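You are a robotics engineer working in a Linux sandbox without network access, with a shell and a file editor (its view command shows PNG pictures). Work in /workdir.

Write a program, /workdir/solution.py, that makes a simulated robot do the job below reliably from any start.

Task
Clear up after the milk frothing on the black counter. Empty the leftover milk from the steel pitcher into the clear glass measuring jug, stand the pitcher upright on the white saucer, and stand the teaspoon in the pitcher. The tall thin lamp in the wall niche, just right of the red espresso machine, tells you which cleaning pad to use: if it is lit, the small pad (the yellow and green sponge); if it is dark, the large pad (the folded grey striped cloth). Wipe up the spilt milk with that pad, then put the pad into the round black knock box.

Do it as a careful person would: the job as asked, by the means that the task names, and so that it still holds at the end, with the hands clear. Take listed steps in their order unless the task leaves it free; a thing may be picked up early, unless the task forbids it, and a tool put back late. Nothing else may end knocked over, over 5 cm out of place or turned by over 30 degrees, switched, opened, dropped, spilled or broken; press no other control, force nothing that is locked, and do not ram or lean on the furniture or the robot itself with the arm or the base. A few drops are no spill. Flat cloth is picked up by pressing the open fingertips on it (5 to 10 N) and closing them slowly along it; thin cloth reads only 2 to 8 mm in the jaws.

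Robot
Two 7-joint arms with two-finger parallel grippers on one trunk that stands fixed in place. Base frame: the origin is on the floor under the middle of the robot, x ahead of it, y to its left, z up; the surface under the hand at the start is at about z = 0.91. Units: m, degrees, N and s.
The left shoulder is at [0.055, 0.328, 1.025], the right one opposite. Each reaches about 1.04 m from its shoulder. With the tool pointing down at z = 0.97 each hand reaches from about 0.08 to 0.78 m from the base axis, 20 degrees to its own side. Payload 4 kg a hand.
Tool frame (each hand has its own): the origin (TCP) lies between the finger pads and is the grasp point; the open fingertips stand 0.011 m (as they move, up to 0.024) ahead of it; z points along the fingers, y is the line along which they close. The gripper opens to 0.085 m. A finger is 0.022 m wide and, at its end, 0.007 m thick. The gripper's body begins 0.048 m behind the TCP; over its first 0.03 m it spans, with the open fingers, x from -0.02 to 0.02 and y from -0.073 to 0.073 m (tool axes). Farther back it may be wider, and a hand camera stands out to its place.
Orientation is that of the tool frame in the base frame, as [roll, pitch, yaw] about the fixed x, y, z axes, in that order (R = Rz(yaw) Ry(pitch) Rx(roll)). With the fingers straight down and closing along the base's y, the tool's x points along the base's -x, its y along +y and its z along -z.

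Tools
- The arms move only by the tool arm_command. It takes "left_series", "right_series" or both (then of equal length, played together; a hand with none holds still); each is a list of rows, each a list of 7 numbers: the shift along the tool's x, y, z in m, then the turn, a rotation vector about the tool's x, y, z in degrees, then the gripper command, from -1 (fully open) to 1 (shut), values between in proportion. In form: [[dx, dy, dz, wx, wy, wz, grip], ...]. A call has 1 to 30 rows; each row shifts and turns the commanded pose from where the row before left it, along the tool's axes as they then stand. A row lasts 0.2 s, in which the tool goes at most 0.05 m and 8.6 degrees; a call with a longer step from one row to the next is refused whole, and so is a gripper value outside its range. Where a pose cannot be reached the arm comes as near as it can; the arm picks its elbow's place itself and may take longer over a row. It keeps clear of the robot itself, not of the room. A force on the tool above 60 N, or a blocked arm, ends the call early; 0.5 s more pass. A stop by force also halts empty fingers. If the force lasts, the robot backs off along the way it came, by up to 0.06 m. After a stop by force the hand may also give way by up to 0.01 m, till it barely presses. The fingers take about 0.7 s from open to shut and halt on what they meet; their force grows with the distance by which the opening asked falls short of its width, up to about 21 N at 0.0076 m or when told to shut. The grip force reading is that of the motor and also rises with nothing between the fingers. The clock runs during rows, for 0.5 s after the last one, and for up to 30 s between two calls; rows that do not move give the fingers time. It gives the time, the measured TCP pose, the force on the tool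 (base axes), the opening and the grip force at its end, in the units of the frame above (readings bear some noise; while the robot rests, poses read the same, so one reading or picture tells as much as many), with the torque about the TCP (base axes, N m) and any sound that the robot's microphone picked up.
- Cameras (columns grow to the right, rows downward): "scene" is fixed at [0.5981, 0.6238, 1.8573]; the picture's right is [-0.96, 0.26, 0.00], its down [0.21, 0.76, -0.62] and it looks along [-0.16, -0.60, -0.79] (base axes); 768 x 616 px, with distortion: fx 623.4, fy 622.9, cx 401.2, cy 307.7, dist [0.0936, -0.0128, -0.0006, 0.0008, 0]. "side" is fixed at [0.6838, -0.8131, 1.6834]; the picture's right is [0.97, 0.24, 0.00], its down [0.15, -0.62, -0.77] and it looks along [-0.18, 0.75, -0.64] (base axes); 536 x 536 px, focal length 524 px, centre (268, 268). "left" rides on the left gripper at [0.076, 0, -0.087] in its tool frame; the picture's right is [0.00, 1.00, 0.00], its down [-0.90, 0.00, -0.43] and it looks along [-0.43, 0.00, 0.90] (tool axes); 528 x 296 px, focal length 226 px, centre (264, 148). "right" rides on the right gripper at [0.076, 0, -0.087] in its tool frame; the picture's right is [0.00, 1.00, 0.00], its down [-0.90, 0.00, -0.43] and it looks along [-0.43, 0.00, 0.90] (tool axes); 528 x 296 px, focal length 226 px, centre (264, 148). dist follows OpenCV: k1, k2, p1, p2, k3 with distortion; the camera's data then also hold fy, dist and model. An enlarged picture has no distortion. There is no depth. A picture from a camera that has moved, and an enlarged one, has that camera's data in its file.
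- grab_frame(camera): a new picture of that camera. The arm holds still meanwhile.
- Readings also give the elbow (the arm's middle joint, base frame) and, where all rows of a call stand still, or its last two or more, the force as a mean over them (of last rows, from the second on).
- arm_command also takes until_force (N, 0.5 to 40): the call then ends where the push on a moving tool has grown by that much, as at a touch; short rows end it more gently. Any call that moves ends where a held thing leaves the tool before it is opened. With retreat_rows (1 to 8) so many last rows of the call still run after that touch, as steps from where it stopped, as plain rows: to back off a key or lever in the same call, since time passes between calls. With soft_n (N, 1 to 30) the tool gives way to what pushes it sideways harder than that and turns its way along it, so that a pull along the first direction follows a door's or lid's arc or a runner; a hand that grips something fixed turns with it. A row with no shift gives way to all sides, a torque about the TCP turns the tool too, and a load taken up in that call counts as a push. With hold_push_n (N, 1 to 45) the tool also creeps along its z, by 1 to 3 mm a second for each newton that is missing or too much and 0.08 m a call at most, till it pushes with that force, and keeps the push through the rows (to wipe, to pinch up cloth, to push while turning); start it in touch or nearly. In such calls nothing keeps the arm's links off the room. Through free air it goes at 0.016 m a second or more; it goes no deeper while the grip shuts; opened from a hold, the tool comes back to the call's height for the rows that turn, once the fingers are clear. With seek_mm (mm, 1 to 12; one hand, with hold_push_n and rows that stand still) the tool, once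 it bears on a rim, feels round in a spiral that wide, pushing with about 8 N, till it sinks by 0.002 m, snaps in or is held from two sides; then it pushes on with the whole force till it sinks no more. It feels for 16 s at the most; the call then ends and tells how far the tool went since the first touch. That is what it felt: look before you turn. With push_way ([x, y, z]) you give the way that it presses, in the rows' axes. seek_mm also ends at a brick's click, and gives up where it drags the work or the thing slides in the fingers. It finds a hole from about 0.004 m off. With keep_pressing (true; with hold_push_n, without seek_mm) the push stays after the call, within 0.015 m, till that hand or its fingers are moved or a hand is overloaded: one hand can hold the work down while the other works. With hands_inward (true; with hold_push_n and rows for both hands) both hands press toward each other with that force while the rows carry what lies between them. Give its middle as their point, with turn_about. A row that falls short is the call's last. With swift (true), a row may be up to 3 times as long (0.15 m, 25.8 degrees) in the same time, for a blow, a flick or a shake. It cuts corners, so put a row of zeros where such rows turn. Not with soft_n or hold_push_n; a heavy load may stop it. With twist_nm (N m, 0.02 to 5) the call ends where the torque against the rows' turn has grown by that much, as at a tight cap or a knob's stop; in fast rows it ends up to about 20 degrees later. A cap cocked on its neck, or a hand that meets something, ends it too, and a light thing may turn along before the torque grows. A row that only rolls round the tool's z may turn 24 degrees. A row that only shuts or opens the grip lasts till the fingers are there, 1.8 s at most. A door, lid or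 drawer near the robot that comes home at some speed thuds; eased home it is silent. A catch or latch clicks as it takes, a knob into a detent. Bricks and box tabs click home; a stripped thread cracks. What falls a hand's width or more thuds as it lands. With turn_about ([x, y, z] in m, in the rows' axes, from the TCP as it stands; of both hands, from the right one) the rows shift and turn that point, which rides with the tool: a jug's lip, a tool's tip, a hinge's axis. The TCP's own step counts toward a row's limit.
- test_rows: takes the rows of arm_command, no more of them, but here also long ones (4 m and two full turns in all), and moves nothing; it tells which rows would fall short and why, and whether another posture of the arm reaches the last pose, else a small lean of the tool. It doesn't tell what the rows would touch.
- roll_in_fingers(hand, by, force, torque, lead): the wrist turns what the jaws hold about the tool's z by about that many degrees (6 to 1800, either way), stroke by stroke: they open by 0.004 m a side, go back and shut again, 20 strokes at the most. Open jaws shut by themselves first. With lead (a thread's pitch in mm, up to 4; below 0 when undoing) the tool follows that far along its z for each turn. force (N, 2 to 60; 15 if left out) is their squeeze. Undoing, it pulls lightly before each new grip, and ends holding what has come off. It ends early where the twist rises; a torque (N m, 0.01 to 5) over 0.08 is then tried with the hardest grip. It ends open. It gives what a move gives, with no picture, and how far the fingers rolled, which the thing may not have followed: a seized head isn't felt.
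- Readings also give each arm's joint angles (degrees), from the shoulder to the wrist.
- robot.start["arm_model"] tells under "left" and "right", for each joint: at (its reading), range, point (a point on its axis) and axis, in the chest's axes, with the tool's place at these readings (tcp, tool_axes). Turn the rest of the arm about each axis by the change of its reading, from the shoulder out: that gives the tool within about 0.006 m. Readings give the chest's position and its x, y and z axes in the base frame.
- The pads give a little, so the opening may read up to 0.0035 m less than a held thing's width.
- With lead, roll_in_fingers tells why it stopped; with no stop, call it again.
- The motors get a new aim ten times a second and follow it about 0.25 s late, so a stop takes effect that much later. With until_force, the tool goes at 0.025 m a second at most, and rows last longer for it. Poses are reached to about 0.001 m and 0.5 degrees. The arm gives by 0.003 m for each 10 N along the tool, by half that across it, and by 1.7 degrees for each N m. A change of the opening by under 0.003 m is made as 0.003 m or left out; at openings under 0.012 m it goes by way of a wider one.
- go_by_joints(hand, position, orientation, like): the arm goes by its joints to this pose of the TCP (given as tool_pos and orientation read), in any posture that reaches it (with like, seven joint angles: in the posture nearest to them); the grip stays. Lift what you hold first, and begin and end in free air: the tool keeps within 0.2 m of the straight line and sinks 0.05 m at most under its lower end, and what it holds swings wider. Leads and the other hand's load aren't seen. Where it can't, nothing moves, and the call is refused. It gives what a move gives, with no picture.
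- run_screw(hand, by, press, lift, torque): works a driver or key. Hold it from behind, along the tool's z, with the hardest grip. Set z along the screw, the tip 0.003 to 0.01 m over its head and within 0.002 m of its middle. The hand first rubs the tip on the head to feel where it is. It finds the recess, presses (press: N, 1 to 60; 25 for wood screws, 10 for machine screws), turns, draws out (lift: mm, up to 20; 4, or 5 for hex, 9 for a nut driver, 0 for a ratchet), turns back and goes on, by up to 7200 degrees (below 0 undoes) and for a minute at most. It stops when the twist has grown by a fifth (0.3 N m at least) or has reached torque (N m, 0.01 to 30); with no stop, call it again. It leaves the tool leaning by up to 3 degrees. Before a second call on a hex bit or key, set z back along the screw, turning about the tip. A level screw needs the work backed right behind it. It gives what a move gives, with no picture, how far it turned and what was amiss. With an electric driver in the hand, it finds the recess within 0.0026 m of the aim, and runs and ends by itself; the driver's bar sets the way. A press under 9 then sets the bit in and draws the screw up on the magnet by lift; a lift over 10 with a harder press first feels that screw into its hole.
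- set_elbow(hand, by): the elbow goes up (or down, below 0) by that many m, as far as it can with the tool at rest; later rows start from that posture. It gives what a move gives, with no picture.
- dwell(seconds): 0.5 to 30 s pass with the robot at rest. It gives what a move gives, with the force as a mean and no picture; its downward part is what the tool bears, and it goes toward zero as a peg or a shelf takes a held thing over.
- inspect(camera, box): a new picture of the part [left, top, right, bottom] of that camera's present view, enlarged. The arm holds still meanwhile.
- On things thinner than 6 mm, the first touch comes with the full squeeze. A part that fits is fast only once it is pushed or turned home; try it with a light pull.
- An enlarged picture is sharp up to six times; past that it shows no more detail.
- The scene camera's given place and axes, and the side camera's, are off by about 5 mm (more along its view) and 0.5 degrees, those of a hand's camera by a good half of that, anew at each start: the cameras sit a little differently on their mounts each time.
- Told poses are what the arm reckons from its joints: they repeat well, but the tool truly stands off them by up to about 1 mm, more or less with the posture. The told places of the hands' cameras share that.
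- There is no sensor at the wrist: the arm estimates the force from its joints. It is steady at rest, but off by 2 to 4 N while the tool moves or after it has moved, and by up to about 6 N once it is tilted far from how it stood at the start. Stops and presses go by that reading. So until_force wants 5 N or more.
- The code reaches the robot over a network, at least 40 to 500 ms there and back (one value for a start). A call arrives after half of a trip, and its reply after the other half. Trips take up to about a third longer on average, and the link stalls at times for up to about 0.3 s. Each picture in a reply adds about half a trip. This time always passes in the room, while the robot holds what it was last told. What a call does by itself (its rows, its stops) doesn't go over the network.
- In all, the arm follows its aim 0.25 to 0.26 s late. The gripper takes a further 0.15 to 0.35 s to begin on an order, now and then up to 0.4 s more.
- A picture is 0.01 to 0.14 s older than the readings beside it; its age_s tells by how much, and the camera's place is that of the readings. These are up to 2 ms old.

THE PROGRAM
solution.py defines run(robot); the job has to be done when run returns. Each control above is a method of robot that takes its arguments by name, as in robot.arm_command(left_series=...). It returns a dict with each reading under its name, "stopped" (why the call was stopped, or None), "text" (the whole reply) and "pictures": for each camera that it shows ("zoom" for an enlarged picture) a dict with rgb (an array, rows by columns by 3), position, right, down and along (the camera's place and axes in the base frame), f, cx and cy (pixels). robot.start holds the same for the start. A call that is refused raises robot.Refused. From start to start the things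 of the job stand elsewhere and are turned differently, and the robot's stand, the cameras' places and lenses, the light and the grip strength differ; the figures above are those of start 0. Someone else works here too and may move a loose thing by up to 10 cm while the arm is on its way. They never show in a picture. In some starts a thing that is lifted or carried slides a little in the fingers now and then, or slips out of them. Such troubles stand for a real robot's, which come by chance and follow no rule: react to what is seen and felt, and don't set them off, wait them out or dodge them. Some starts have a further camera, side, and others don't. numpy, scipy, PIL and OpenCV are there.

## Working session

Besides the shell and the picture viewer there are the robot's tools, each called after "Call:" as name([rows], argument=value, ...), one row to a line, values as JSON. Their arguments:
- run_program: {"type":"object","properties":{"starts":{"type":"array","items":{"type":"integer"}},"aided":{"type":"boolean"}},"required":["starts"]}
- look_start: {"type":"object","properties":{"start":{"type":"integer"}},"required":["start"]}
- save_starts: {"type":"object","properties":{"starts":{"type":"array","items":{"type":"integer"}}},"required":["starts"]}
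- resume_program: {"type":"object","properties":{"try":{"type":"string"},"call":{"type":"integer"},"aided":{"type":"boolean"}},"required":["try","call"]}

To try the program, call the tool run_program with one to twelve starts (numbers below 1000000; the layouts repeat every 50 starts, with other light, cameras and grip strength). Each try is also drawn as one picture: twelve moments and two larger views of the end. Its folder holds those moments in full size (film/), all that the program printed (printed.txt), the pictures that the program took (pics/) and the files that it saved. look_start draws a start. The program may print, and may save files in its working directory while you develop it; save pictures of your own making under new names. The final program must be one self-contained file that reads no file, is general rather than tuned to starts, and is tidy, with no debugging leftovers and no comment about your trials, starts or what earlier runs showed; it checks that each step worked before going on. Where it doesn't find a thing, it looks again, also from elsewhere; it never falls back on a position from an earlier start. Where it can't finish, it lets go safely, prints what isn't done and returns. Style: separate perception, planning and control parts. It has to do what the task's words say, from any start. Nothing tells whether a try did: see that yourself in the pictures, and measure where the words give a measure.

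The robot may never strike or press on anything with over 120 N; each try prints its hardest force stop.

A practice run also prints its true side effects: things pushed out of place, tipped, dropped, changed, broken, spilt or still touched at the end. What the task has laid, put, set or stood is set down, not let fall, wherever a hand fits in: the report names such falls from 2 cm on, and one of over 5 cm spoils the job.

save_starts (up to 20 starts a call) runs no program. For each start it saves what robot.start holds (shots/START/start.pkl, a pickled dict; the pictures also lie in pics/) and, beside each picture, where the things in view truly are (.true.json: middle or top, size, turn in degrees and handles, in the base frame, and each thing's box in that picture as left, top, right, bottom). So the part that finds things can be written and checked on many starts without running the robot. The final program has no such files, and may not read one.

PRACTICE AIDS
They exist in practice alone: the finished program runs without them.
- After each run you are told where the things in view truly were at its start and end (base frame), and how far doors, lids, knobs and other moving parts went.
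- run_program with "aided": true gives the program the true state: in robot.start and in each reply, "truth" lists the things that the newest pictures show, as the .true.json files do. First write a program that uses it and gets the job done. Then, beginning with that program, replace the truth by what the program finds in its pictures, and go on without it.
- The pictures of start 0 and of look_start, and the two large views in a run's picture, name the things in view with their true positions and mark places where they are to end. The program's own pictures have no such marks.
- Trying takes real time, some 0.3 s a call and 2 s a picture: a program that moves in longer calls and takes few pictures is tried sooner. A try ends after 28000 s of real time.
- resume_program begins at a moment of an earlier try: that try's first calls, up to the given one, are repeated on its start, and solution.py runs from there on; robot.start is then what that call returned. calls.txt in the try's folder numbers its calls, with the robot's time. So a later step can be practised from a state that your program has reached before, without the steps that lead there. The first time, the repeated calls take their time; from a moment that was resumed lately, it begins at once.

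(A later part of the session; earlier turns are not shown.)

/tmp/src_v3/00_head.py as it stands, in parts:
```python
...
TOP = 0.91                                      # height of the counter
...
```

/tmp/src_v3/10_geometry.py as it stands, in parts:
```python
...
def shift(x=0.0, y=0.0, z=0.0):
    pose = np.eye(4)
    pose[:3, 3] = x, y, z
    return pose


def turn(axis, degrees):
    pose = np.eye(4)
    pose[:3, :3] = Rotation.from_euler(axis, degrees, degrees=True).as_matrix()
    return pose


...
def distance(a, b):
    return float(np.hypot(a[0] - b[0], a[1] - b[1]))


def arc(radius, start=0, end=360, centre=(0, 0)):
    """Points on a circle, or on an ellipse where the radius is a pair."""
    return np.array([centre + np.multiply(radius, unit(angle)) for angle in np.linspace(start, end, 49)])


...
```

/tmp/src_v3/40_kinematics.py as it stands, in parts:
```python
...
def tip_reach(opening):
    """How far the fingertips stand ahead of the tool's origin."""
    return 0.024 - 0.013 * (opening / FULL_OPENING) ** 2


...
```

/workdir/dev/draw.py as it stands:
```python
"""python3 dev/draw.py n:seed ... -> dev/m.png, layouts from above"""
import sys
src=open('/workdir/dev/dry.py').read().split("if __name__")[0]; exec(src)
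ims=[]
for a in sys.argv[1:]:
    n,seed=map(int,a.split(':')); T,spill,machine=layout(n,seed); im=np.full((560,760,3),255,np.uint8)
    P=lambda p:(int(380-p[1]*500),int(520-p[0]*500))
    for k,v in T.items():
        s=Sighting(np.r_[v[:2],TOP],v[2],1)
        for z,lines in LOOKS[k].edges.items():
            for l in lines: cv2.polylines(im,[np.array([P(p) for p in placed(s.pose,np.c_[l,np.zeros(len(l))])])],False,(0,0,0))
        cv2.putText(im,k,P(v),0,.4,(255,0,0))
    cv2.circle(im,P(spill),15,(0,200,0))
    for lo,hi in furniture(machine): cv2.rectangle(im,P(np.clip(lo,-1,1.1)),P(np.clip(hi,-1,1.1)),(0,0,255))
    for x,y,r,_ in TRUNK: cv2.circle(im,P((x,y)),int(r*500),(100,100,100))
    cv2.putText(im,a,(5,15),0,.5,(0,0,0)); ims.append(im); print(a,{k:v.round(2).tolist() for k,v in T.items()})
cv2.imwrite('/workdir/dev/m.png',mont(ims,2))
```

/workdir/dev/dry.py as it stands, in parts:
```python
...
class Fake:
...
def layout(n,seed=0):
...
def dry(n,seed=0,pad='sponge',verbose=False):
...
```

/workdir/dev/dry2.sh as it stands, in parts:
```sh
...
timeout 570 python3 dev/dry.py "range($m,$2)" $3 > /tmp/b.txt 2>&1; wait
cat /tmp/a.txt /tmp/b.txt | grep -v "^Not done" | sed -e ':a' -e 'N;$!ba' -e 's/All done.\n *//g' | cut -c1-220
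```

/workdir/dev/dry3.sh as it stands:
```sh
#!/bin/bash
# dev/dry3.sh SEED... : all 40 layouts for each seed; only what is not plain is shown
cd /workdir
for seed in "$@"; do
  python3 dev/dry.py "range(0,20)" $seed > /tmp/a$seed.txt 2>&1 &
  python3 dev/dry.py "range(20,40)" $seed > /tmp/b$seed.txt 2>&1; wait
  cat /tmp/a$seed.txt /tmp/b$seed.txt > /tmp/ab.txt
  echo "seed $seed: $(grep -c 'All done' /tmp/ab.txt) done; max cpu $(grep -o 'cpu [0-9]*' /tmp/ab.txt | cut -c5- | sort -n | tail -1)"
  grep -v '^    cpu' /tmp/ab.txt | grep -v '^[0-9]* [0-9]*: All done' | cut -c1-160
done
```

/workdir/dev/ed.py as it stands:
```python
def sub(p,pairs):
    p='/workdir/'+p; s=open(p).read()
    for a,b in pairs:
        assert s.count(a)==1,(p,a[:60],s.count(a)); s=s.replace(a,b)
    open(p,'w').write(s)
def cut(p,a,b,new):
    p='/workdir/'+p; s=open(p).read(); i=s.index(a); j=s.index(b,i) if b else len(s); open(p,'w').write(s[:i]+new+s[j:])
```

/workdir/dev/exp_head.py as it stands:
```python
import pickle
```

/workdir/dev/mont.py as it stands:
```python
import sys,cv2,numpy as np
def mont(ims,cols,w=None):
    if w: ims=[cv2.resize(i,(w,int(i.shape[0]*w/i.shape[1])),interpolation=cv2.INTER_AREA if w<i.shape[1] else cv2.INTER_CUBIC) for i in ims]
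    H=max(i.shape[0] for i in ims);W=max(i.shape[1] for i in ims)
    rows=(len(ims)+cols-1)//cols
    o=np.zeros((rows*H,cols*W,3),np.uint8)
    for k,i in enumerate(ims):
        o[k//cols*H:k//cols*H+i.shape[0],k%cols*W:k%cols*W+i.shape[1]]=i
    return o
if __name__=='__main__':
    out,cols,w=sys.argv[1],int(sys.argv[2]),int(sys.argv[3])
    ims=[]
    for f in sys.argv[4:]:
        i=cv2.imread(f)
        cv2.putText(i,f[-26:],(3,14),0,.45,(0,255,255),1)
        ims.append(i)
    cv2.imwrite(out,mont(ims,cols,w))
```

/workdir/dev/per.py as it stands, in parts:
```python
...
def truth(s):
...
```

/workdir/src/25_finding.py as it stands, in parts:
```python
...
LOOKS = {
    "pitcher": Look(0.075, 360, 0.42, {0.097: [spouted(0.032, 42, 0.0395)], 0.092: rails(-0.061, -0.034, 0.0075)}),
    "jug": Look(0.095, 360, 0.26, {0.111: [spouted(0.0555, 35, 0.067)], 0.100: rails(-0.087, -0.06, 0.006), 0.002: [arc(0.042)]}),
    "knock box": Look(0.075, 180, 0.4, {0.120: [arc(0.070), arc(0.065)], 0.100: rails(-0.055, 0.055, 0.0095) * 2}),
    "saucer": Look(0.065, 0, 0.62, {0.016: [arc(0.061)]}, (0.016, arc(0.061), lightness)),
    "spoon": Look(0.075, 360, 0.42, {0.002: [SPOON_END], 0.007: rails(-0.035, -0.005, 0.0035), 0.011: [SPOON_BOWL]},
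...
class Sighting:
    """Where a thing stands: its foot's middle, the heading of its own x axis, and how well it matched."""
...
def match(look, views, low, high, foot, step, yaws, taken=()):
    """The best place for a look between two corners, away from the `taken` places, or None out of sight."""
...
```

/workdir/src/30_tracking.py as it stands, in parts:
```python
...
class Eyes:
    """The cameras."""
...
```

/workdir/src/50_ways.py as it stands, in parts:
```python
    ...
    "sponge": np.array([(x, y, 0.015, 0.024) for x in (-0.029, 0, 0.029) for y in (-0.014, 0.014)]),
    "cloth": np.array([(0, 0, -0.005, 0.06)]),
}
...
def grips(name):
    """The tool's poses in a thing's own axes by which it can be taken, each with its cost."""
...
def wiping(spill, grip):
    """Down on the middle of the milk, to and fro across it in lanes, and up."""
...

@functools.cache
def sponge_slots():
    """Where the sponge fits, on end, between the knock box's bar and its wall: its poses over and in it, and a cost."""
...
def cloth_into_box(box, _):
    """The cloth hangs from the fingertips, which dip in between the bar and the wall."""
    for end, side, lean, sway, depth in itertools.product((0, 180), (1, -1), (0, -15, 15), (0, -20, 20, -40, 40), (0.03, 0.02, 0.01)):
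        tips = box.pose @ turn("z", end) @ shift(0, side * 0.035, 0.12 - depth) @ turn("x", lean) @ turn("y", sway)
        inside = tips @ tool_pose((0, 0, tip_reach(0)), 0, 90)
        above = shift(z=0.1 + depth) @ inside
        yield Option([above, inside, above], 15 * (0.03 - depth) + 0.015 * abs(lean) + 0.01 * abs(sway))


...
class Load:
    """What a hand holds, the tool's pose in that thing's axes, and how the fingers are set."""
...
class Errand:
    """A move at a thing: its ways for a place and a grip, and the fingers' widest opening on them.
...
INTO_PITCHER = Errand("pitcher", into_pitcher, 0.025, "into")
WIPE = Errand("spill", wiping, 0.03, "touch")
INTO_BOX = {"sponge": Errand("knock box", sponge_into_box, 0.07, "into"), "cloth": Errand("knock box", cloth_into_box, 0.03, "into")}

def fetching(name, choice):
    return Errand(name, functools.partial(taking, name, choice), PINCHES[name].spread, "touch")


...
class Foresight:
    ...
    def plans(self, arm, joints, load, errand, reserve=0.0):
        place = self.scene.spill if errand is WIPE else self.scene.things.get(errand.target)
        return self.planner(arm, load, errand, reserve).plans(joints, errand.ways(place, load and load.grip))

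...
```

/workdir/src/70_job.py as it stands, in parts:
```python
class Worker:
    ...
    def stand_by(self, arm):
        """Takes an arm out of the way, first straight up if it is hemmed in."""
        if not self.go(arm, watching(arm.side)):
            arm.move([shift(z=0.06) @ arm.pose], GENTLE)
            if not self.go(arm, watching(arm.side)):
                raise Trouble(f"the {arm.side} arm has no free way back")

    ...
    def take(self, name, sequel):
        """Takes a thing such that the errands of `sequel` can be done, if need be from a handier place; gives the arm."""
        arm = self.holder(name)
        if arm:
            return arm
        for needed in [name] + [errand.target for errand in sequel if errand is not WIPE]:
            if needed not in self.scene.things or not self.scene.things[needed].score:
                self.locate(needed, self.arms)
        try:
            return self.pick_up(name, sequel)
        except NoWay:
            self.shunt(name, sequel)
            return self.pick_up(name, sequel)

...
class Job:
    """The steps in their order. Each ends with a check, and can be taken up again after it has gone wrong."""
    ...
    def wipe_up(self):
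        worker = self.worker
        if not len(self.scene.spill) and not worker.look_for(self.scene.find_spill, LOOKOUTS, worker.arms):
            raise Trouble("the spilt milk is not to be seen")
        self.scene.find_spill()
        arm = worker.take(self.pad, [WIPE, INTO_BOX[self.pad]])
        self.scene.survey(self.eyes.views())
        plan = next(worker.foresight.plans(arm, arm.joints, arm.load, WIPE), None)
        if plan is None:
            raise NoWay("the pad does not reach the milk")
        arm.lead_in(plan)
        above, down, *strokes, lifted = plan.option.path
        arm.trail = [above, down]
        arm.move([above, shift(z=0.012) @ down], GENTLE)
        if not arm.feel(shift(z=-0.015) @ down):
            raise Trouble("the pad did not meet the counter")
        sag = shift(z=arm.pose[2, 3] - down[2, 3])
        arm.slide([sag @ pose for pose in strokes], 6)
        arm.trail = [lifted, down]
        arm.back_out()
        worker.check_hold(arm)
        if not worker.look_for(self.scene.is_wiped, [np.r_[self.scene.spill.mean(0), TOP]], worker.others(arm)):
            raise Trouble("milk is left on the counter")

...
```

```bash
cd /workdir && grep -h -E "SIGHT|SURVEY|STEP|TROUBLE" runs/026_start19/log.txt | head -40; grep -l "moved" runs/*/printed.txt runs/*/log.txt; cat /tmp/dry.out | tail -n +12
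```

```text
STEP look_round #0
  SURVEY pitcher 0.440 -0.454 9 s0.54 err 2 -2 0
  SURVEY jug 0.684 -0.153 54 s0.31 err 3 -2 -1
  SURVEY knock box 0.684 0.132 86 s0.72 err 1 0 -0
  SURVEY saucer 0.797 -0.352 0 s0.90 err 2 -3 0
  SURVEY spoon 0.388 -0.190 -125 s0.65 err -0 -2 0
  SURVEY sponge 0.358 -0.025 168 s0.72 err -1 -3 1
  SURVEY cloth 0.431 0.429 104 s0.73 err -1 -2 0
STEP empty_pitcher #15
  SIGHT #20-25 pitcher 0.440 -0.454 9 s0.60 err 2 -2 -0
  SIGHT #32-37 jug 0.684 -0.154 54 s0.45 err 3 -2 -1
  SIGHT #39-44 jug 0.684 -0.154 55 s0.46 err 3 -3 0
STEP stand_pitcher #56
  SIGHT #58-64 saucer 0.797 -0.350 0 s0.87 err 2 -1 0
  SIGHT #67-72 saucer 0.797 -0.351 0 s0.47 err 2 -2 0
  SIGHT #80-86 saucer 0.797 -0.351 0 s0.61 err 2 -2 0
  SIGHT #87-93 pitcher 0.801 -0.351 59 s0.52 err 2 -1 -0
STEP stand_spoon #93
  SIGHT #95-101 spoon 0.388 -0.190 -125 s0.60 err -0 -2 0
  SIGHT #111-117 pitcher 0.800 -0.351 59 s0.45 err 2 -1 -0
  SIGHT #120-125 pitcher NONE
  SIGHT #130-136 pitcher 0.801 -0.351 59 s0.45 err 3 -1 -0
  SIGHT #137-143 spoon NONE
STEP wipe_up #143
  SIGHT #149-155 sponge 0.359 -0.021 168 s0.70 err 0 1 1
STEP bin_pad #176
  SIGHT #179-185 knock box 0.684 0.132 86 s0.67 err 1 0 -0
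  SIGHT #188-192 knock box NONE
  SIGHT #198-204 knock box 0.684 0.132 86 s0.74 err 1 0 -0
runs/007_start4/printed.txt
runs/010_start4/printed.txt
runs/016_start13/printed.txt
runs/016_start4/printed.txt
runs/016_start13/log.txt
runs/016_start4/log.txt
runs/019_start11/log.txt
runs/019_start13/log.txt
runs/019_start4/log.txt
runs/024_start21/log.txt
runs/024_start6/log.txt
runs/024_start7/log.txt
runs/026_start10/log.txt
runs/026_start24/log.txt
runs/026_start7/log.txt
Not done: wipe up the spilt milk; put the pad into the knock box
```

```bash
cd /workdir && grep -h "moved" runs/*/printed.txt | cut -c1-200 | head; grep -H "moved" runs/02*/log.txt runs/019*/log.txt | cut -c1-150 | grep -v "nothing moved"; cat runs/026_start19/calls.txt | head -5; grep -h -E "SIGHT|SURVEY" runs/024_start1/log.txt | head -3
```

```text
Refused: it found no way there; nothing moved
Refused: it found no way there; nothing moved
empty_pitcher: go_by_joints was refused: it found no way there; nothing moved
empty_pitcher: go_by_joints was refused: it found no way there; nothing moved
empty_pitcher: go_by_joints was refused: it found no way there; nothing moved
1 5.3 s go_by_joints
2 10.6 s go_by_joints
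3 10.8 s grab_frame
4 11.2 s inspect
5 16.5 s go_by_joints
  SURVEY pitcher 0.553 -0.407 85 s0.61 err 1 -0 0
  SURVEY jug 0.732 0.109 38 s0.31 err 3 2 -0
  SURVEY knock box 0.777 0.383 95 s0.66 err -1 1 1
```

```bash
cd /workdir && cat > /tmp/t7.py <<'EOF'
exec(open('/workdir/dev/per.py').read())
import re
for f in sorted(glob.glob('/workdir/runs/0[12]*_start*/log.txt')):
    s=int(f.split('start')[1].split('/')[0]); T=truth(s); o=[]; held=set(); step=''
    for l in open(f):
        if l.startswith('STEP'): step=l.split()[1]
        m=re.match(r'  HOLD (\w+)',l)
        if m: held.add(m[1])
        m=re.match(r'  (?:SIGHT (?:#\S+ )?|SURVEY )(\D+?) ([-\d.]+) ([-\d.]+) ([-\d]+) s',l)
        if m and m[1] in T and m[1] not in held:
            p=(float(m[2]),float(m[3]),int(m[4]))
            if distance(p,T[m[1]])>.012: o.append((step,m[1],np.round(T[m[1]],2).tolist(),p)); T[m[1]]=p
    if o: print(f.split('/')[-2],o)
EOF
python3 /tmp/t7.py; cat /tmp/dry.out | tail -n +12
```

```text
Not done: wipe up the spilt milk; put the pad into the knock box
```

```bash
cd /workdir && for r in 026_start10 024_start0 024_start6; do echo $r; grep -B7 -A12 "spoon is not in" runs/$r/log.txt | cut -c1-170 | grep -v "go_ \|PLAN"; done
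```

```text
026_start10
#108 177/586 arm r 3  [0.6201, -0.1894, 0.9371] F [-0.3, 0.9, -2.3] o 0.0296 0.0   
#109 179/590 arm r 5  [0.6194, -0.1887, 0.9375] F [-0.4, -2.0, -0.8] o 0.0064 43.7   
  HOLD spoon centre in own axes [-2. -1.  7.] {'yaw': -156.0, 'tilt': 0, 'foot_top_z': [0.91, 0.924]}
#110 182/596 arm r 8  [0.5925, -0.3003, 0.9378] F [-0.1, 0.8, -1.0] o 0.0064 43.6   
#111 183/600 arm r 3  [0.5921, -0.2987, 0.9463] F [0.0, 0.9, 0.5] o 0.0052 42.0   
#112 184/603 arm r 15 {'until_force': 6.0} [0.5918, -0.2986, 0.9481] F [-1.2, 0.6, 0.9] o 0.0 32.0  stopped in row 1 (right hand): the held thing left the tool; the comma
  HOLD spoon centre in own axes [-2.  5. -4.] {'yaw': -178.0, 'tilt': 4, 'foot_top_z': [0.909, 0.925]}
TROUBLE the spoon is not in the fingers
#113 186/608 arm r 3  [0.5917, -0.2985, 0.9478] F [-0.8, 0.4, 1.2] o 0.03 0.0   
#114 187/611 arm r 3  [0.5932, -0.2998, 0.9453] F [-2.1, 1.8, 9.3] o 0.0304 1.0   
#115 190/616 arm r 3  [0.5934, -0.2987, 0.9445] F [-1.5, -0.6, -1.3] o 0.0852 0.0   
  SURVEY spoon 0.598 -0.336 172 s0.59 err -3 -2 3
  SIGHT #122-128 spoon 0.599 -0.337 173 s0.53 err -2 -3 4
#129 208/688 arm r 3  [0.6321, -0.3417, 1.0353] F [0.9, 0.9, -1.7] o 0.0852 0.0   
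#130 210/692 arm r 3  [0.632, -0.3416, 1.0356] F [-0.2, 0.7, 0.3] o 0.03 0.1   
#131 212/697 arm r 7  [0.6255, -0.3402, 0.9414] F [-1.7, -1.2, -0.7] o 0.03 0.1   
024_start0
#84 146/642 arm r 3  [0.3518, -0.0411, 1.0336] F [-2.2, -2.7, -0.3] o 0.0853 0.0   
#85 148/644 arm r 3  [0.3517, -0.0409, 1.0345] F [-1.3, 0.3, -1.0] o 0.0301 0.0   
#86 150/648 arm r 7  [0.365, -0.0445, 0.9425] F [-1.6, 2.0, 1.2] o 0.0301 0.1   
#87 152/651 arm r 7 {'until_force': 6.0} [0.3649, -0.0436, 0.9357] F [-1.3, 1.1, 2.3] o 0.0301 0.4  stopped in row 5 (right hand): the force on the tool changed by as muc
#88 153/653 arm r 3  [0.3654, -0.044, 0.938] F [-1.7, 0.4, -0.5] o 0.0301 0.2   
#89 155/658 arm r 5  [0.3654, -0.0442, 0.938] F [-1.3, 1.6, 0.3] o 0.0 16.9   
  HOLD spoon centre in own axes [ 65. -63.   7.] {'yaw': -21.0, 'tilt': 13, 'foot_top_z': [0.907, 0.928]}
TROUBLE the spoon is not in the fingers
#90 157/662 arm r 3  [0.3654, -0.0442, 0.938] F [-1.4, 1.6, 0.3] o 0.0301 0.1   
#91 159/667 arm r 7  [0.3514, -0.0395, 1.0338] F [-0.4, 0.3, 2.0] o 0.0301 0.1   
#92 161/671 arm r 3  [0.3512, -0.0402, 1.0336] F [1.2, 0.9, -0.6] o 0.0853 0.0   
  SURVEY spoon 0.445 -0.127 -21 s0.58 err 0 -1 0
  SIGHT #99-105 spoon 0.446 -0.127 -20 s0.59 err 1 -1 1
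#106 179/736 arm r 3  [0.4032, -0.1131, 1.0347] F [-1.4, -1.2, 0.1] o 0.0853 0.0   
#107 181/742 arm r 3  [0.4032, -0.1131, 1.0346] F [-1.3, -1.2, 0.1] o 0.0301 0.0   
#108 183/750 arm r 7  [0.4174, -0.1168, 0.943] F [-0.9, -0.5, 0.4] o 0.0301 0.1   
024_start6
```

```bash
cd /workdir && grep -E "spoon" runs/024_start0/log.txt runs/024_start6/log.txt | cut -c1-200; grep -B8 -A3 TROUBLE runs/024_start6/log.txt | cut -c1-190 | tail -24; cat /tmp/dry.out | tail -n +12
```

```text
runs/024_start0/log.txt:  SURVEY spoon 0.395 -0.050 -13 s0.56 err 1 -1 -0
runs/024_start0/log.txt:STEP stand_spoon #75
runs/024_start0/log.txt:  SIGHT #77-83 spoon 0.395 -0.050 -13 s0.63 err 1 -1 0
runs/024_start0/log.txt:  HOLD spoon centre in own axes [ 65. -63.   7.] {'yaw': -21.0, 'tilt': 13, 'foot_top_z': [0.907, 0.928]}
runs/024_start0/log.txt:TROUBLE the spoon is not in the fingers
runs/024_start0/log.txt:  SURVEY spoon 0.445 -0.127 -21 s0.58 err 0 -1 0
runs/024_start0/log.txt:  SIGHT #99-105 spoon 0.446 -0.127 -20 s0.59 err 1 -1 1
runs/024_start0/log.txt:  HOLD spoon centre in own axes [-2. -2. 11.] {'yaw': -30.0, 'tilt': 88, 'foot_top_z': [0.9, 0.942]}
runs/024_start0/log.txt:  HOLD spoon centre in own axes [-1. -2. 10.] {'yaw': -30.0, 'tilt': 88, 'foot_top_z': [1.008, 1.05]}
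runs/024_start0/log.txt:  HOLD spoon centre in own axes [-2. -3.  9.] {'yaw': -172.0, 'tilt': 99, 'foot_top_z': [1.063, 1.205]}
runs/024_start0/log.txt:  HOLD spoon centre in own axes [-1. -3.  8.] {'yaw': -173.0, 'tilt': 99, 'foot_top_z': [0.933, 1.075]}
runs/024_start6/log.txt:  SURVEY spoon 0.412 -0.129 -14 s0.58 err -1 -1 -1
runs/024_start6/log.txt:STEP stand_spoon #74
runs/024_start6/log.txt:  SIGHT #76-82 spoon 0.412 -0.128 -14 s0.58 err -1 -0 -1
runs/024_start6/log.txt:  HOLD spoon centre in own axes [1. 0. 7.] {'yaw': -13.0, 'tilt': 1, 'foot_top_z': [0.91, 0.924]}
runs/024_start6/log.txt:  SURVEY spoon 0.410 -0.128 -14 s0.60 err -1 -0 -0
runs/024_start6/log.txt:  SIGHT #98-104 spoon 0.410 -0.128 -14 s0.58 err -1 -0 -0
runs/024_start6/log.txt:  HOLD spoon centre in own axes [1. 0. 7.] {'yaw': -14.0, 'tilt': 0, 'foot_top_z': [0.91, 0.924]}
runs/024_start6/log.txt:  SURVEY spoon 0.401 -0.125 -10 s0.58 err -1 -0 -1
runs/024_start6/log.txt:  SIGHT #120-126 spoon 0.401 -0.125 -9 s0.58 err -1 -0 -0
runs/024_start6/log.txt:  HOLD spoon centre in own axes [1. 0. 7.] {'yaw': -9.0, 'tilt': 1, 'foot_top_z': [0.91, 0.924]}
runs/024_start6/log.txt:  HOLD spoon centre in own axes [1. 0. 7.] {'yaw': -9.0, 'tilt': 1, 'foot_top_z': [1.02, 1.035]}
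runs/024_start6/log.txt:  HOLD spoon centre in own axes [1. 1. 6.] {'yaw': -99.0, 'tilt': 76, 'foot_top_z': [1.062, 1.201]}
runs/024_start6/log.txt:  HOLD spoon centre in own axes [0. 0. 6.] {'yaw': -96.0, 'tilt': 76, 'foot_top_z': [0.93, 1.07]}
#84 184/757 arm r 3  [0.3687, -0.1179, 1.034] F [-1.0, 1.3, 3.4] o 0.03 0.1   
#85 187/762 arm r 7  [0.3826, -0.1214, 0.9431] F [0.3, 2.6, 2.7] o 0.03 0.1   
#86 189/765 arm r 7 {'until_force': 6.0} [0.3823, -0.1204, 0.9357] F [-0.3, 2.2, 4.2] o 0.03 0.0  stopped in row 5 (right hand): the force on the tool changed by as much as was asked; the co
#87 190/767 arm r 3  [0.3823, -0.1206, 0.9381] F [0.0, 1.9, 3.1] o 0.03 0.0   
#88 193/772 arm r 5  [0.3823, -0.1205, 0.9379] F [0.0, 1.9, 3.1] o 0.008 33.8   
  HOLD spoon centre in own axes [1. 0. 7.] {'yaw': -13.0, 'tilt': 1, 'foot_top_z': [0.91, 0.924]}
#89 195/779 arm r 8  [0.382, -0.1218, 1.0023] F [-1.3, 1.6, 2.6] o 0.0 26.2  stopped in row 5 (right hand): the held thing left the tool; the commanded pose is now the measured one 
TROUBLE stopped in row 5 (right hand): the held thing left the tool; the commanded pose is now the measured one
#90 197/786 arm r 3  [0.3822, -0.1219, 1.0021] F [-1.9, 1.3, 2.7] o 0.03 0.1   
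#91 200/792 arm r 3  [0.3822, -0.1219, 1.0021] F [-2.0, 1.4, 2.6] o 0.0852 0.1   
  PLAN right cost 0.30/0.00 hd 15 dsc 45 cam 0.7 [ 0.4  -0.37  1.33] [-37 -18   0  85 -34  83  47]
--
#105 226/867 arm r 3  [0.3676, -0.1176, 1.0339] F [0.7, 1.5, 1.7] o 0.0852 0.0   
#106 228/874 arm r 3  [0.3676, -0.1176, 1.0341] F [0.9, 1.7, 1.8] o 0.0296 0.0   
#107 230/883 arm r 7  [0.3792, -0.1208, 0.9427] F [-1.3, 0.5, 3.4] o 0.0296 0.1   
#108 232/890 arm r 7 {'until_force': 6.0} [0.38, -0.1202, 0.936] F [-1.1, 0.9, 2.8] o 0.0296 0.0  stopped in row 5 (right hand): the force on the tool changed by as much as was asked; the co
#109 234/896 arm r 3  [0.3802, -0.1206, 0.9379] F [-2.1, 0.4, 3.6] o 0.0296 0.1   
#110 236/905 arm r 5  [0.3801, -0.1206, 0.9377] F [-2.3, 0.4, 3.6] o 0.008 33.4   
  HOLD spoon centre in own axes [1. 0. 7.] {'yaw': -14.0, 'tilt': 0, 'foot_top_z': [0.91, 0.924]}
#111 239/911 arm r 8  [0.3805, -0.1205, 1.0464] F [0.1, 1.4, 1.5] o 0.0 27.5  stopped in row 8 (right hand): the held thing left the tool; the commanded pose is now the measured one 
TROUBLE stopped in row 8 (right hand): the held thing left the tool; the commanded pose is now the measured one
#112 241/915 arm r 3  [0.3804, -0.1204, 1.0463] F [0.1, 1.2, 1.5] o 0.03 0.0   
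#113 243/919 arm r 3  [0.3804, -0.1204, 1.0463] F [0.1, 1.3, 1.6] o 0.0852 0.1   
  PLAN right cost 0.30/0.00 hd 15 dsc 45 cam 0.7 [ 0.4  -0.37  1.33] [-37 -18   0  85 -34  83  47]
Not done: wipe up the spilt milk; put the pad into the knock box
```

```bash
sleep 240; cat /tmp/a5.txt /tmp/b5.txt | cut -c1-150 | sed -e ':a' -e 'N;$!ba' -e 's/All done.\n *//g' | awk '{print substr($0,1,12), $NF, $(NF-1), $(NF-2)}' | head -60; ps aux | grep -c dry.py
```

```text
0 5: cpu 6 s l1.1/2[0.5] l1.0/1[0.5] l0.2/1
1 5: wipe_up cloth the to
wipe_up: no  cloth the to
wipe_up: no  cloth the to
Not done: wi box knock the
    cpu 301  r0.7/2 r0.2/1 r0.5/1
2 5: wipe_up cloth the to
wipe_up: no  cloth the to
wipe_up: no  cloth the to
Not done: wi box knock the
    cpu 139  r0.8/2 r1.1/2[0.2] r0.5/1
3 5: cpu 6 s l0.9/2[0.3] l0.8/4 l0.2/1
20 5: wipe_u cloth the to
wipe_up: no  cloth the to
wipe_up: no  cloth the to
Not done: wi box knock the
    cpu 305  r0.7/2 r0.3/1 r0.5/1
21 5: cpu 24 l1.2/1[0.5] l0.4/1 l0.2/1
22 5: cpu 9  l1.2/1[0.5] l0.4/1 l0.2/1
23 5: cpu 16 l0.8/2[0.3] l0.4/4 l0.5/1
24 5: cpu 6  l1.0/2[0.5] l0.4/1 l0.2/1
25 5: cpu 12 l1.2/2[0.7] l0.4/2 l0.6/3
26 5: cpu 14 l1.0/1[0.5] l0.4/1 l0.7/1
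27 5: cpu 4  l1.0/2[0.5] l0.3/2 l0.3/1
28 5: cpu 4  l0.8/2[0.5] l0.3/1 l0.3/1
29 5: cpu 3  l1.0/1[0.5] l0.4/1 l0.3/1
30 5: bin_pa back way free
cpu 29 sim 2 l1.5/1[0.5] l0.4/2 l0.2/1
31 5: cpu 5  l1.1/1[0.3] l0.4/1 l0.2/1
32 5: wipe_u cloth the to
wipe_up: no  cloth the to
wipe_up: no  cloth the to
Not done: wi box knock the
    cpu 110  r0.7/2 r0.3/1 r0.5/1
33 5: cpu 5  l0.9/2[0.3] l0.9/2[0.5] l0.2/1
3
```

```bash
cd /workdir && pkill -f dry3.sh; pkill -f dry.py; cat > dev/why.py <<'EOF'
"""python3 dev/why.py PAD n:seed ... : which part of the pad's errands has no way"""
import sys
src=open('/workdir/dev/dry.py').read().split("if __name__")[0]; exec(src)
pad=sys.argv[1]
for a in sys.argv[2:]:
    n,seed=map(int,a.split(':')); T,spill,machine=layout(n,seed); job=Job(Fake(n)); sc=job.scene; w=job.worker; sc.machine=machine
    for arm in w.arms: w.stand_by(arm)
    for k,v in T.items(): sc.things[k]=Sighting(np.r_[v[:2],TOP],v[2],1.)
    sc.spill=spill+arc((.035,.025)); sc.things['pitcher'].place=sc.things['saucer'].place+(0,0,.013); del sc.things['spoon']; o=[]
    for arm in w.arms:
        f=w.foresight; p=next(f.plans(arm,arm.joints,None,fetching(pad,grips(pad))),None); o.append('%s take %s'%(arm.side,p and round(p.cost,1)))
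        for e,nm in ((WIPE,'wipe'),(INTO_BOX[pad],'box')):
            g=p.option.detail if p else grips(pad)[0][0]
            q=next(f.plans(arm,arm.joints,Load(pad,g),e,.008),None); o.append('%s %s'%(nm,q and round(q.cost,1)))
    print(a,'box',T['knock box'].round(2),'pad',T[pad].round(2),'machine',machine.round(2),*o,flush=True)
EOF
python3 dev/why.py cloth 1:5 2:5 20:5 32:5
```

```text
1:5 box [  0.78   0.38 130.07] pad [0.43 0.43 0.  ] machine [0.69 0.63] left take 0.5 wipe 0.5 box None right take None wipe 0.5 box None
2:5 box [ 0.65  0.29 -0.72] pad [  0.38   0.43 103.66] machine [0.64 0.63] left take 0.2 wipe None box 1.0 right take None wipe None box None
20:5 box [ 0.72  0.37 87.51] pad [  0.43   0.38 103.66] machine [0.69 0.58] left take 0.2 wipe 1.4 box None right take None wipe 1.1 box None
32:5 box [ 0.73  0.42 95.13] pad [  0.43   0.43 103.66] machine [0.69 0.63] left take 0.2 wipe 0.4 box None right take None wipe 0.5 box None
```

```bash
cd /workdir && cat > /tmp/e4.py <<'EOF'
exec(open('/workdir/dev/ed.py').read())
sub('src/50_ways.py',[('''@functools.cache
def sponge_slots():''','''def mopping(spill, grip):
    """Like wiping, but the cloth is limp, so the fingers may lean."""
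    for lean in (0, -20, 20):
        for option in wiping(spill, grip @ shift(z=tip_reach(0)) @ turn("y", lean) @ shift(z=-tip_reach(0))):
            yield replace(option, cost=option.cost + 0.03 * abs(lean))


@functools.cache
def sponge_slots():'''),
('''    for end, side, lean, sway, depth in itertools.product((0, 180), (1, -1), (0, -15, 15), (0, -20, 20, -40, 40), (0.03, 0.02, 0.01)):
''','''    leans, sways = range(-30, 31, 15), range(-60, 61, 20)
    for end, side, lean, sway, depth in itertools.product((0, 180), (1, -1), leans, sways, (0.03, 0.015, 0.0)):
'''),
('''WIPE = Errand("spill", wiping, 0.03, "touch")
''','''WIPE = {"sponge": Errand("spill", wiping, 0.03, "touch"), "cloth": Errand("spill", mopping, 0.01, "touch")}
'''),
('''self.scene.spill if errand is WIPE else''','''self.scene.spill if errand.target == "spill" else''')])
sub('src/70_job.py',[('''for errand in sequel if errand is not WIPE]''','''for errand in sequel if errand.target in LOOKS]'''),
('''[WIPE, INTO_BOX[self.pad]])''','''[WIPE[self.pad], INTO_BOX[self.pad]])'''),
('''arm.load, WIPE), None)''','''arm.load, WIPE[self.pad]), None)''')])
sub('dev/why.py',[("((WIPE,'wipe')","((WIPE[pad],'wipe')")])
EOF
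python3 /tmp/e4.py; time python3 dev/why.py cloth 1:5 2:5 20:5 32:5 30:5
```

```text
1:5 box [  0.78   0.38 130.07] pad [0.43 0.43 0.  ] machine [0.69 0.63] left take 0.5 wipe 0.5 box 1.3 right take None wipe 0.6 box None
2:5 box [ 0.65  0.29 -0.72] pad [  0.38   0.43 103.66] machine [0.64 0.63] left take 0.2 wipe None box 0.9 right take None wipe None box None
20:5 box [ 0.72  0.37 87.51] pad [  0.43   0.38 103.66] machine [0.69 0.58] left take 0.2 wipe 1.4 box 1.1 right take None wipe 1.1 box None
32:5 box [ 0.73  0.42 95.13] pad [  0.43   0.43 103.66] machine [0.69 0.63] left take 0.2 wipe 0.4 box 1.1 right take None wipe 0.5 box None
30:5 box [  0.61   0.44 -46.72] pad [  0.38   0.38 103.66] machine [0.64 0.58] left take 0.2 wipe 0.5 box 1.5 right take None wipe 0.5 box None
real	0m3.238s
user	0m3.167s
sys	0m0.064s
```

```bash
cd /workdir && PAD=cloth ATT=1 timeout 570 dev/dry3.sh 0 6
```

```text
seed 0: 37 done; max cpu 212
5 0: wipe_up: no arm has a way to the cloth
Not done: wipe up the spilt milk; put the pad into the knock box
7 0: wipe_up: no arm has a way to the cloth
Not done: wipe up the spilt milk; put the pad into the knock box
14 0: wipe_up: no arm has a way to the cloth
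Not done: wipe up the spilt milk; put the pad into the knock box
```

```bash
cd /workdir && pkill -f dry.py; python3 dev/why.py cloth 5:0 7:0 14:0; python3 dev/draw.py 5:0 7:0 14:0 2:5 >/dev/null
```

```text
5:0 box [  0.8    0.24 160.  ] pad [0.48 0.48 0.  ] machine [0.74 0.68] left take 0.5 wipe None box 1.2 right take None wipe None box None
7:0 box [ 0.71  0.5  31.  ] pad [  0.48   0.43 103.66] machine [0.74 0.63] left take 0.2 wipe 1.9 box None right take None wipe 2.0 box None
14:0 box [ 0.78  0.44 50.  ] pad [0.48 0.43 0.  ] machine [0.74 0.63] left take 0.5 wipe None box 1.5 right take None wipe None box None
```

View /workdir/dev/m.png

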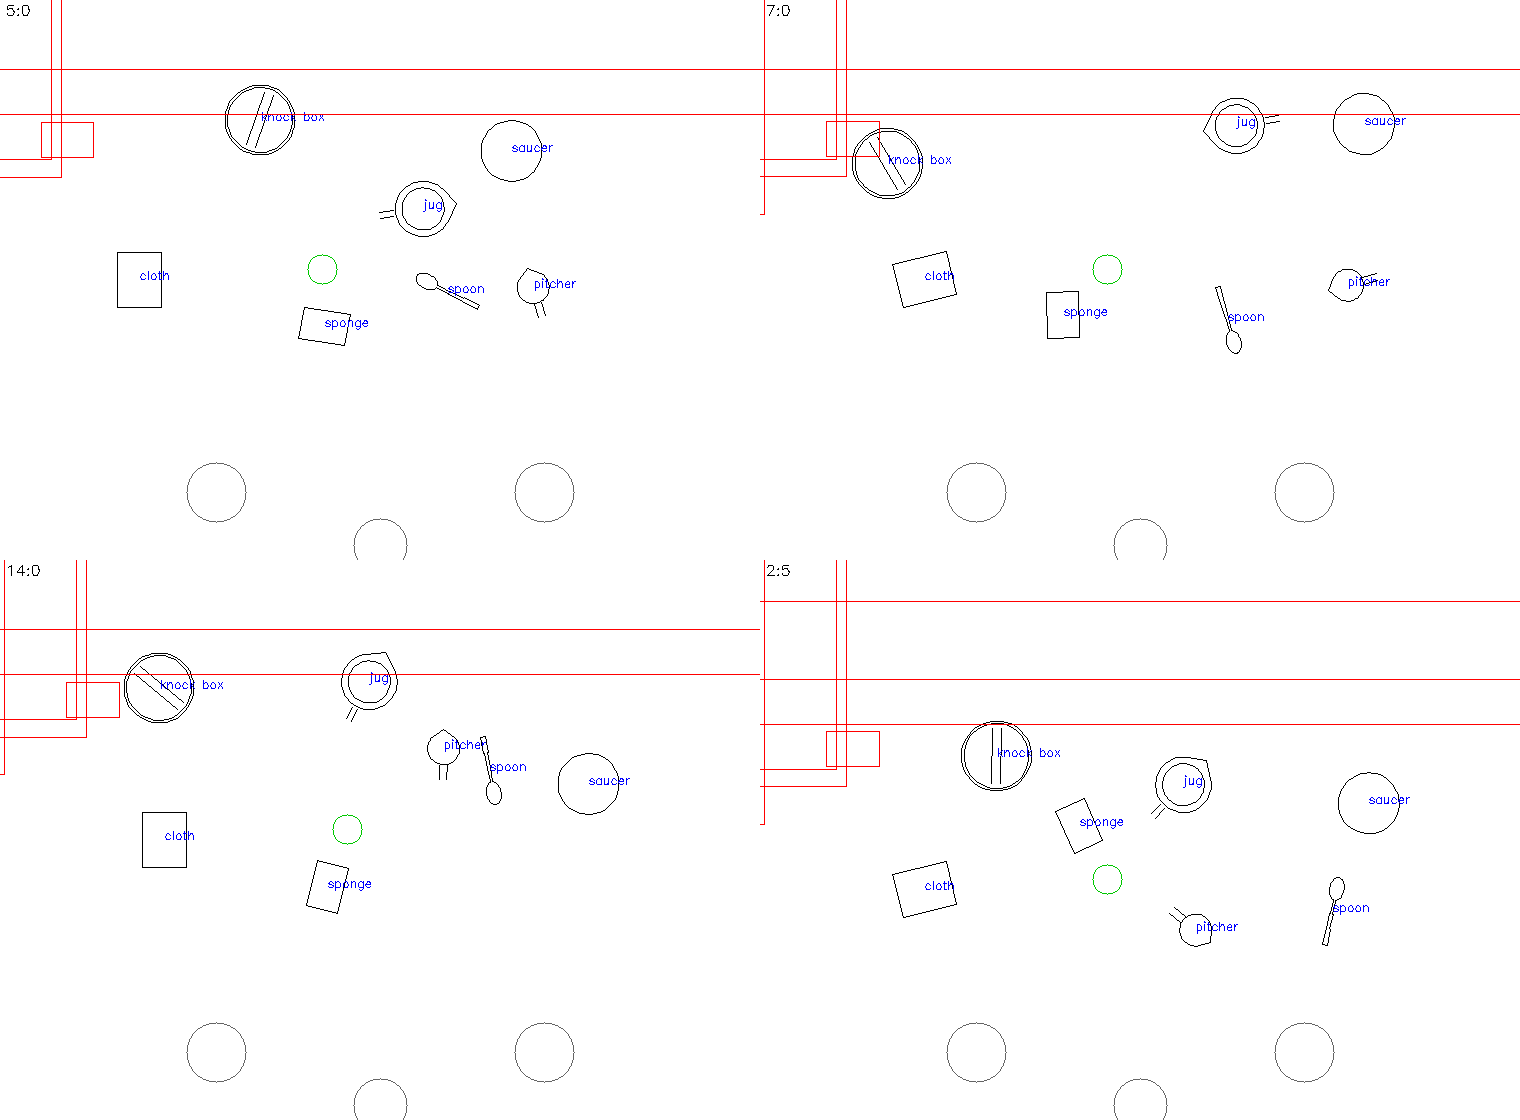

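```bash
cd /workdir && python3 - <<'EOF'
exec(open('/workdir/dev/ed.py').read())
sub('src/50_ways.py',[('''    "cloth": np.array([(0, 0, -0.005, 0.06)]),''','''    "cloth": np.array([(0, 0, 0, 0.04), (0, 0, -0.025, 0.04)]),''')])
EOF
python3 dev/why.py cloth 5:0 7:0 14:0 2:5; cat > dev/noside.py <<'EOF'


# ---- dev only: no side camera
_ei = Eyes.__init__
def _e(self, *a):
    _ei(self, *a); self.mounts.pop('side', None)
Eyes.__init__ = _e
EOF
dev/build.sh dev/debug.py dev/noside.py
```

```text
5:0 box [  0.8    0.24 160.  ] pad [0.48 0.48 0.  ] machine [0.74 0.68] left take 0.5 wipe 1.1 box 1.2 right take None wipe 1.6 box None
7:0 box [ 0.71  0.5  31.  ] pad [  0.48   0.43 103.66] machine [0.74 0.63] left take 0.2 wipe 0.7 box 2.3 right take None wipe 0.8 box None
14:0 box [ 0.78  0.44 50.  ] pad [0.48 0.43 0.  ] machine [0.74 0.63] left take 0.5 wipe 1.4 box 1.5 right take None wipe 1.5 box None
2:5 box [ 0.65  0.29 -0.72] pad [  0.38   0.43 103.66] machine [0.64 0.63] left take 0.2 wipe 1.3 box 0.9 right take None wipe 1.3 box None
1941 solution.py
```

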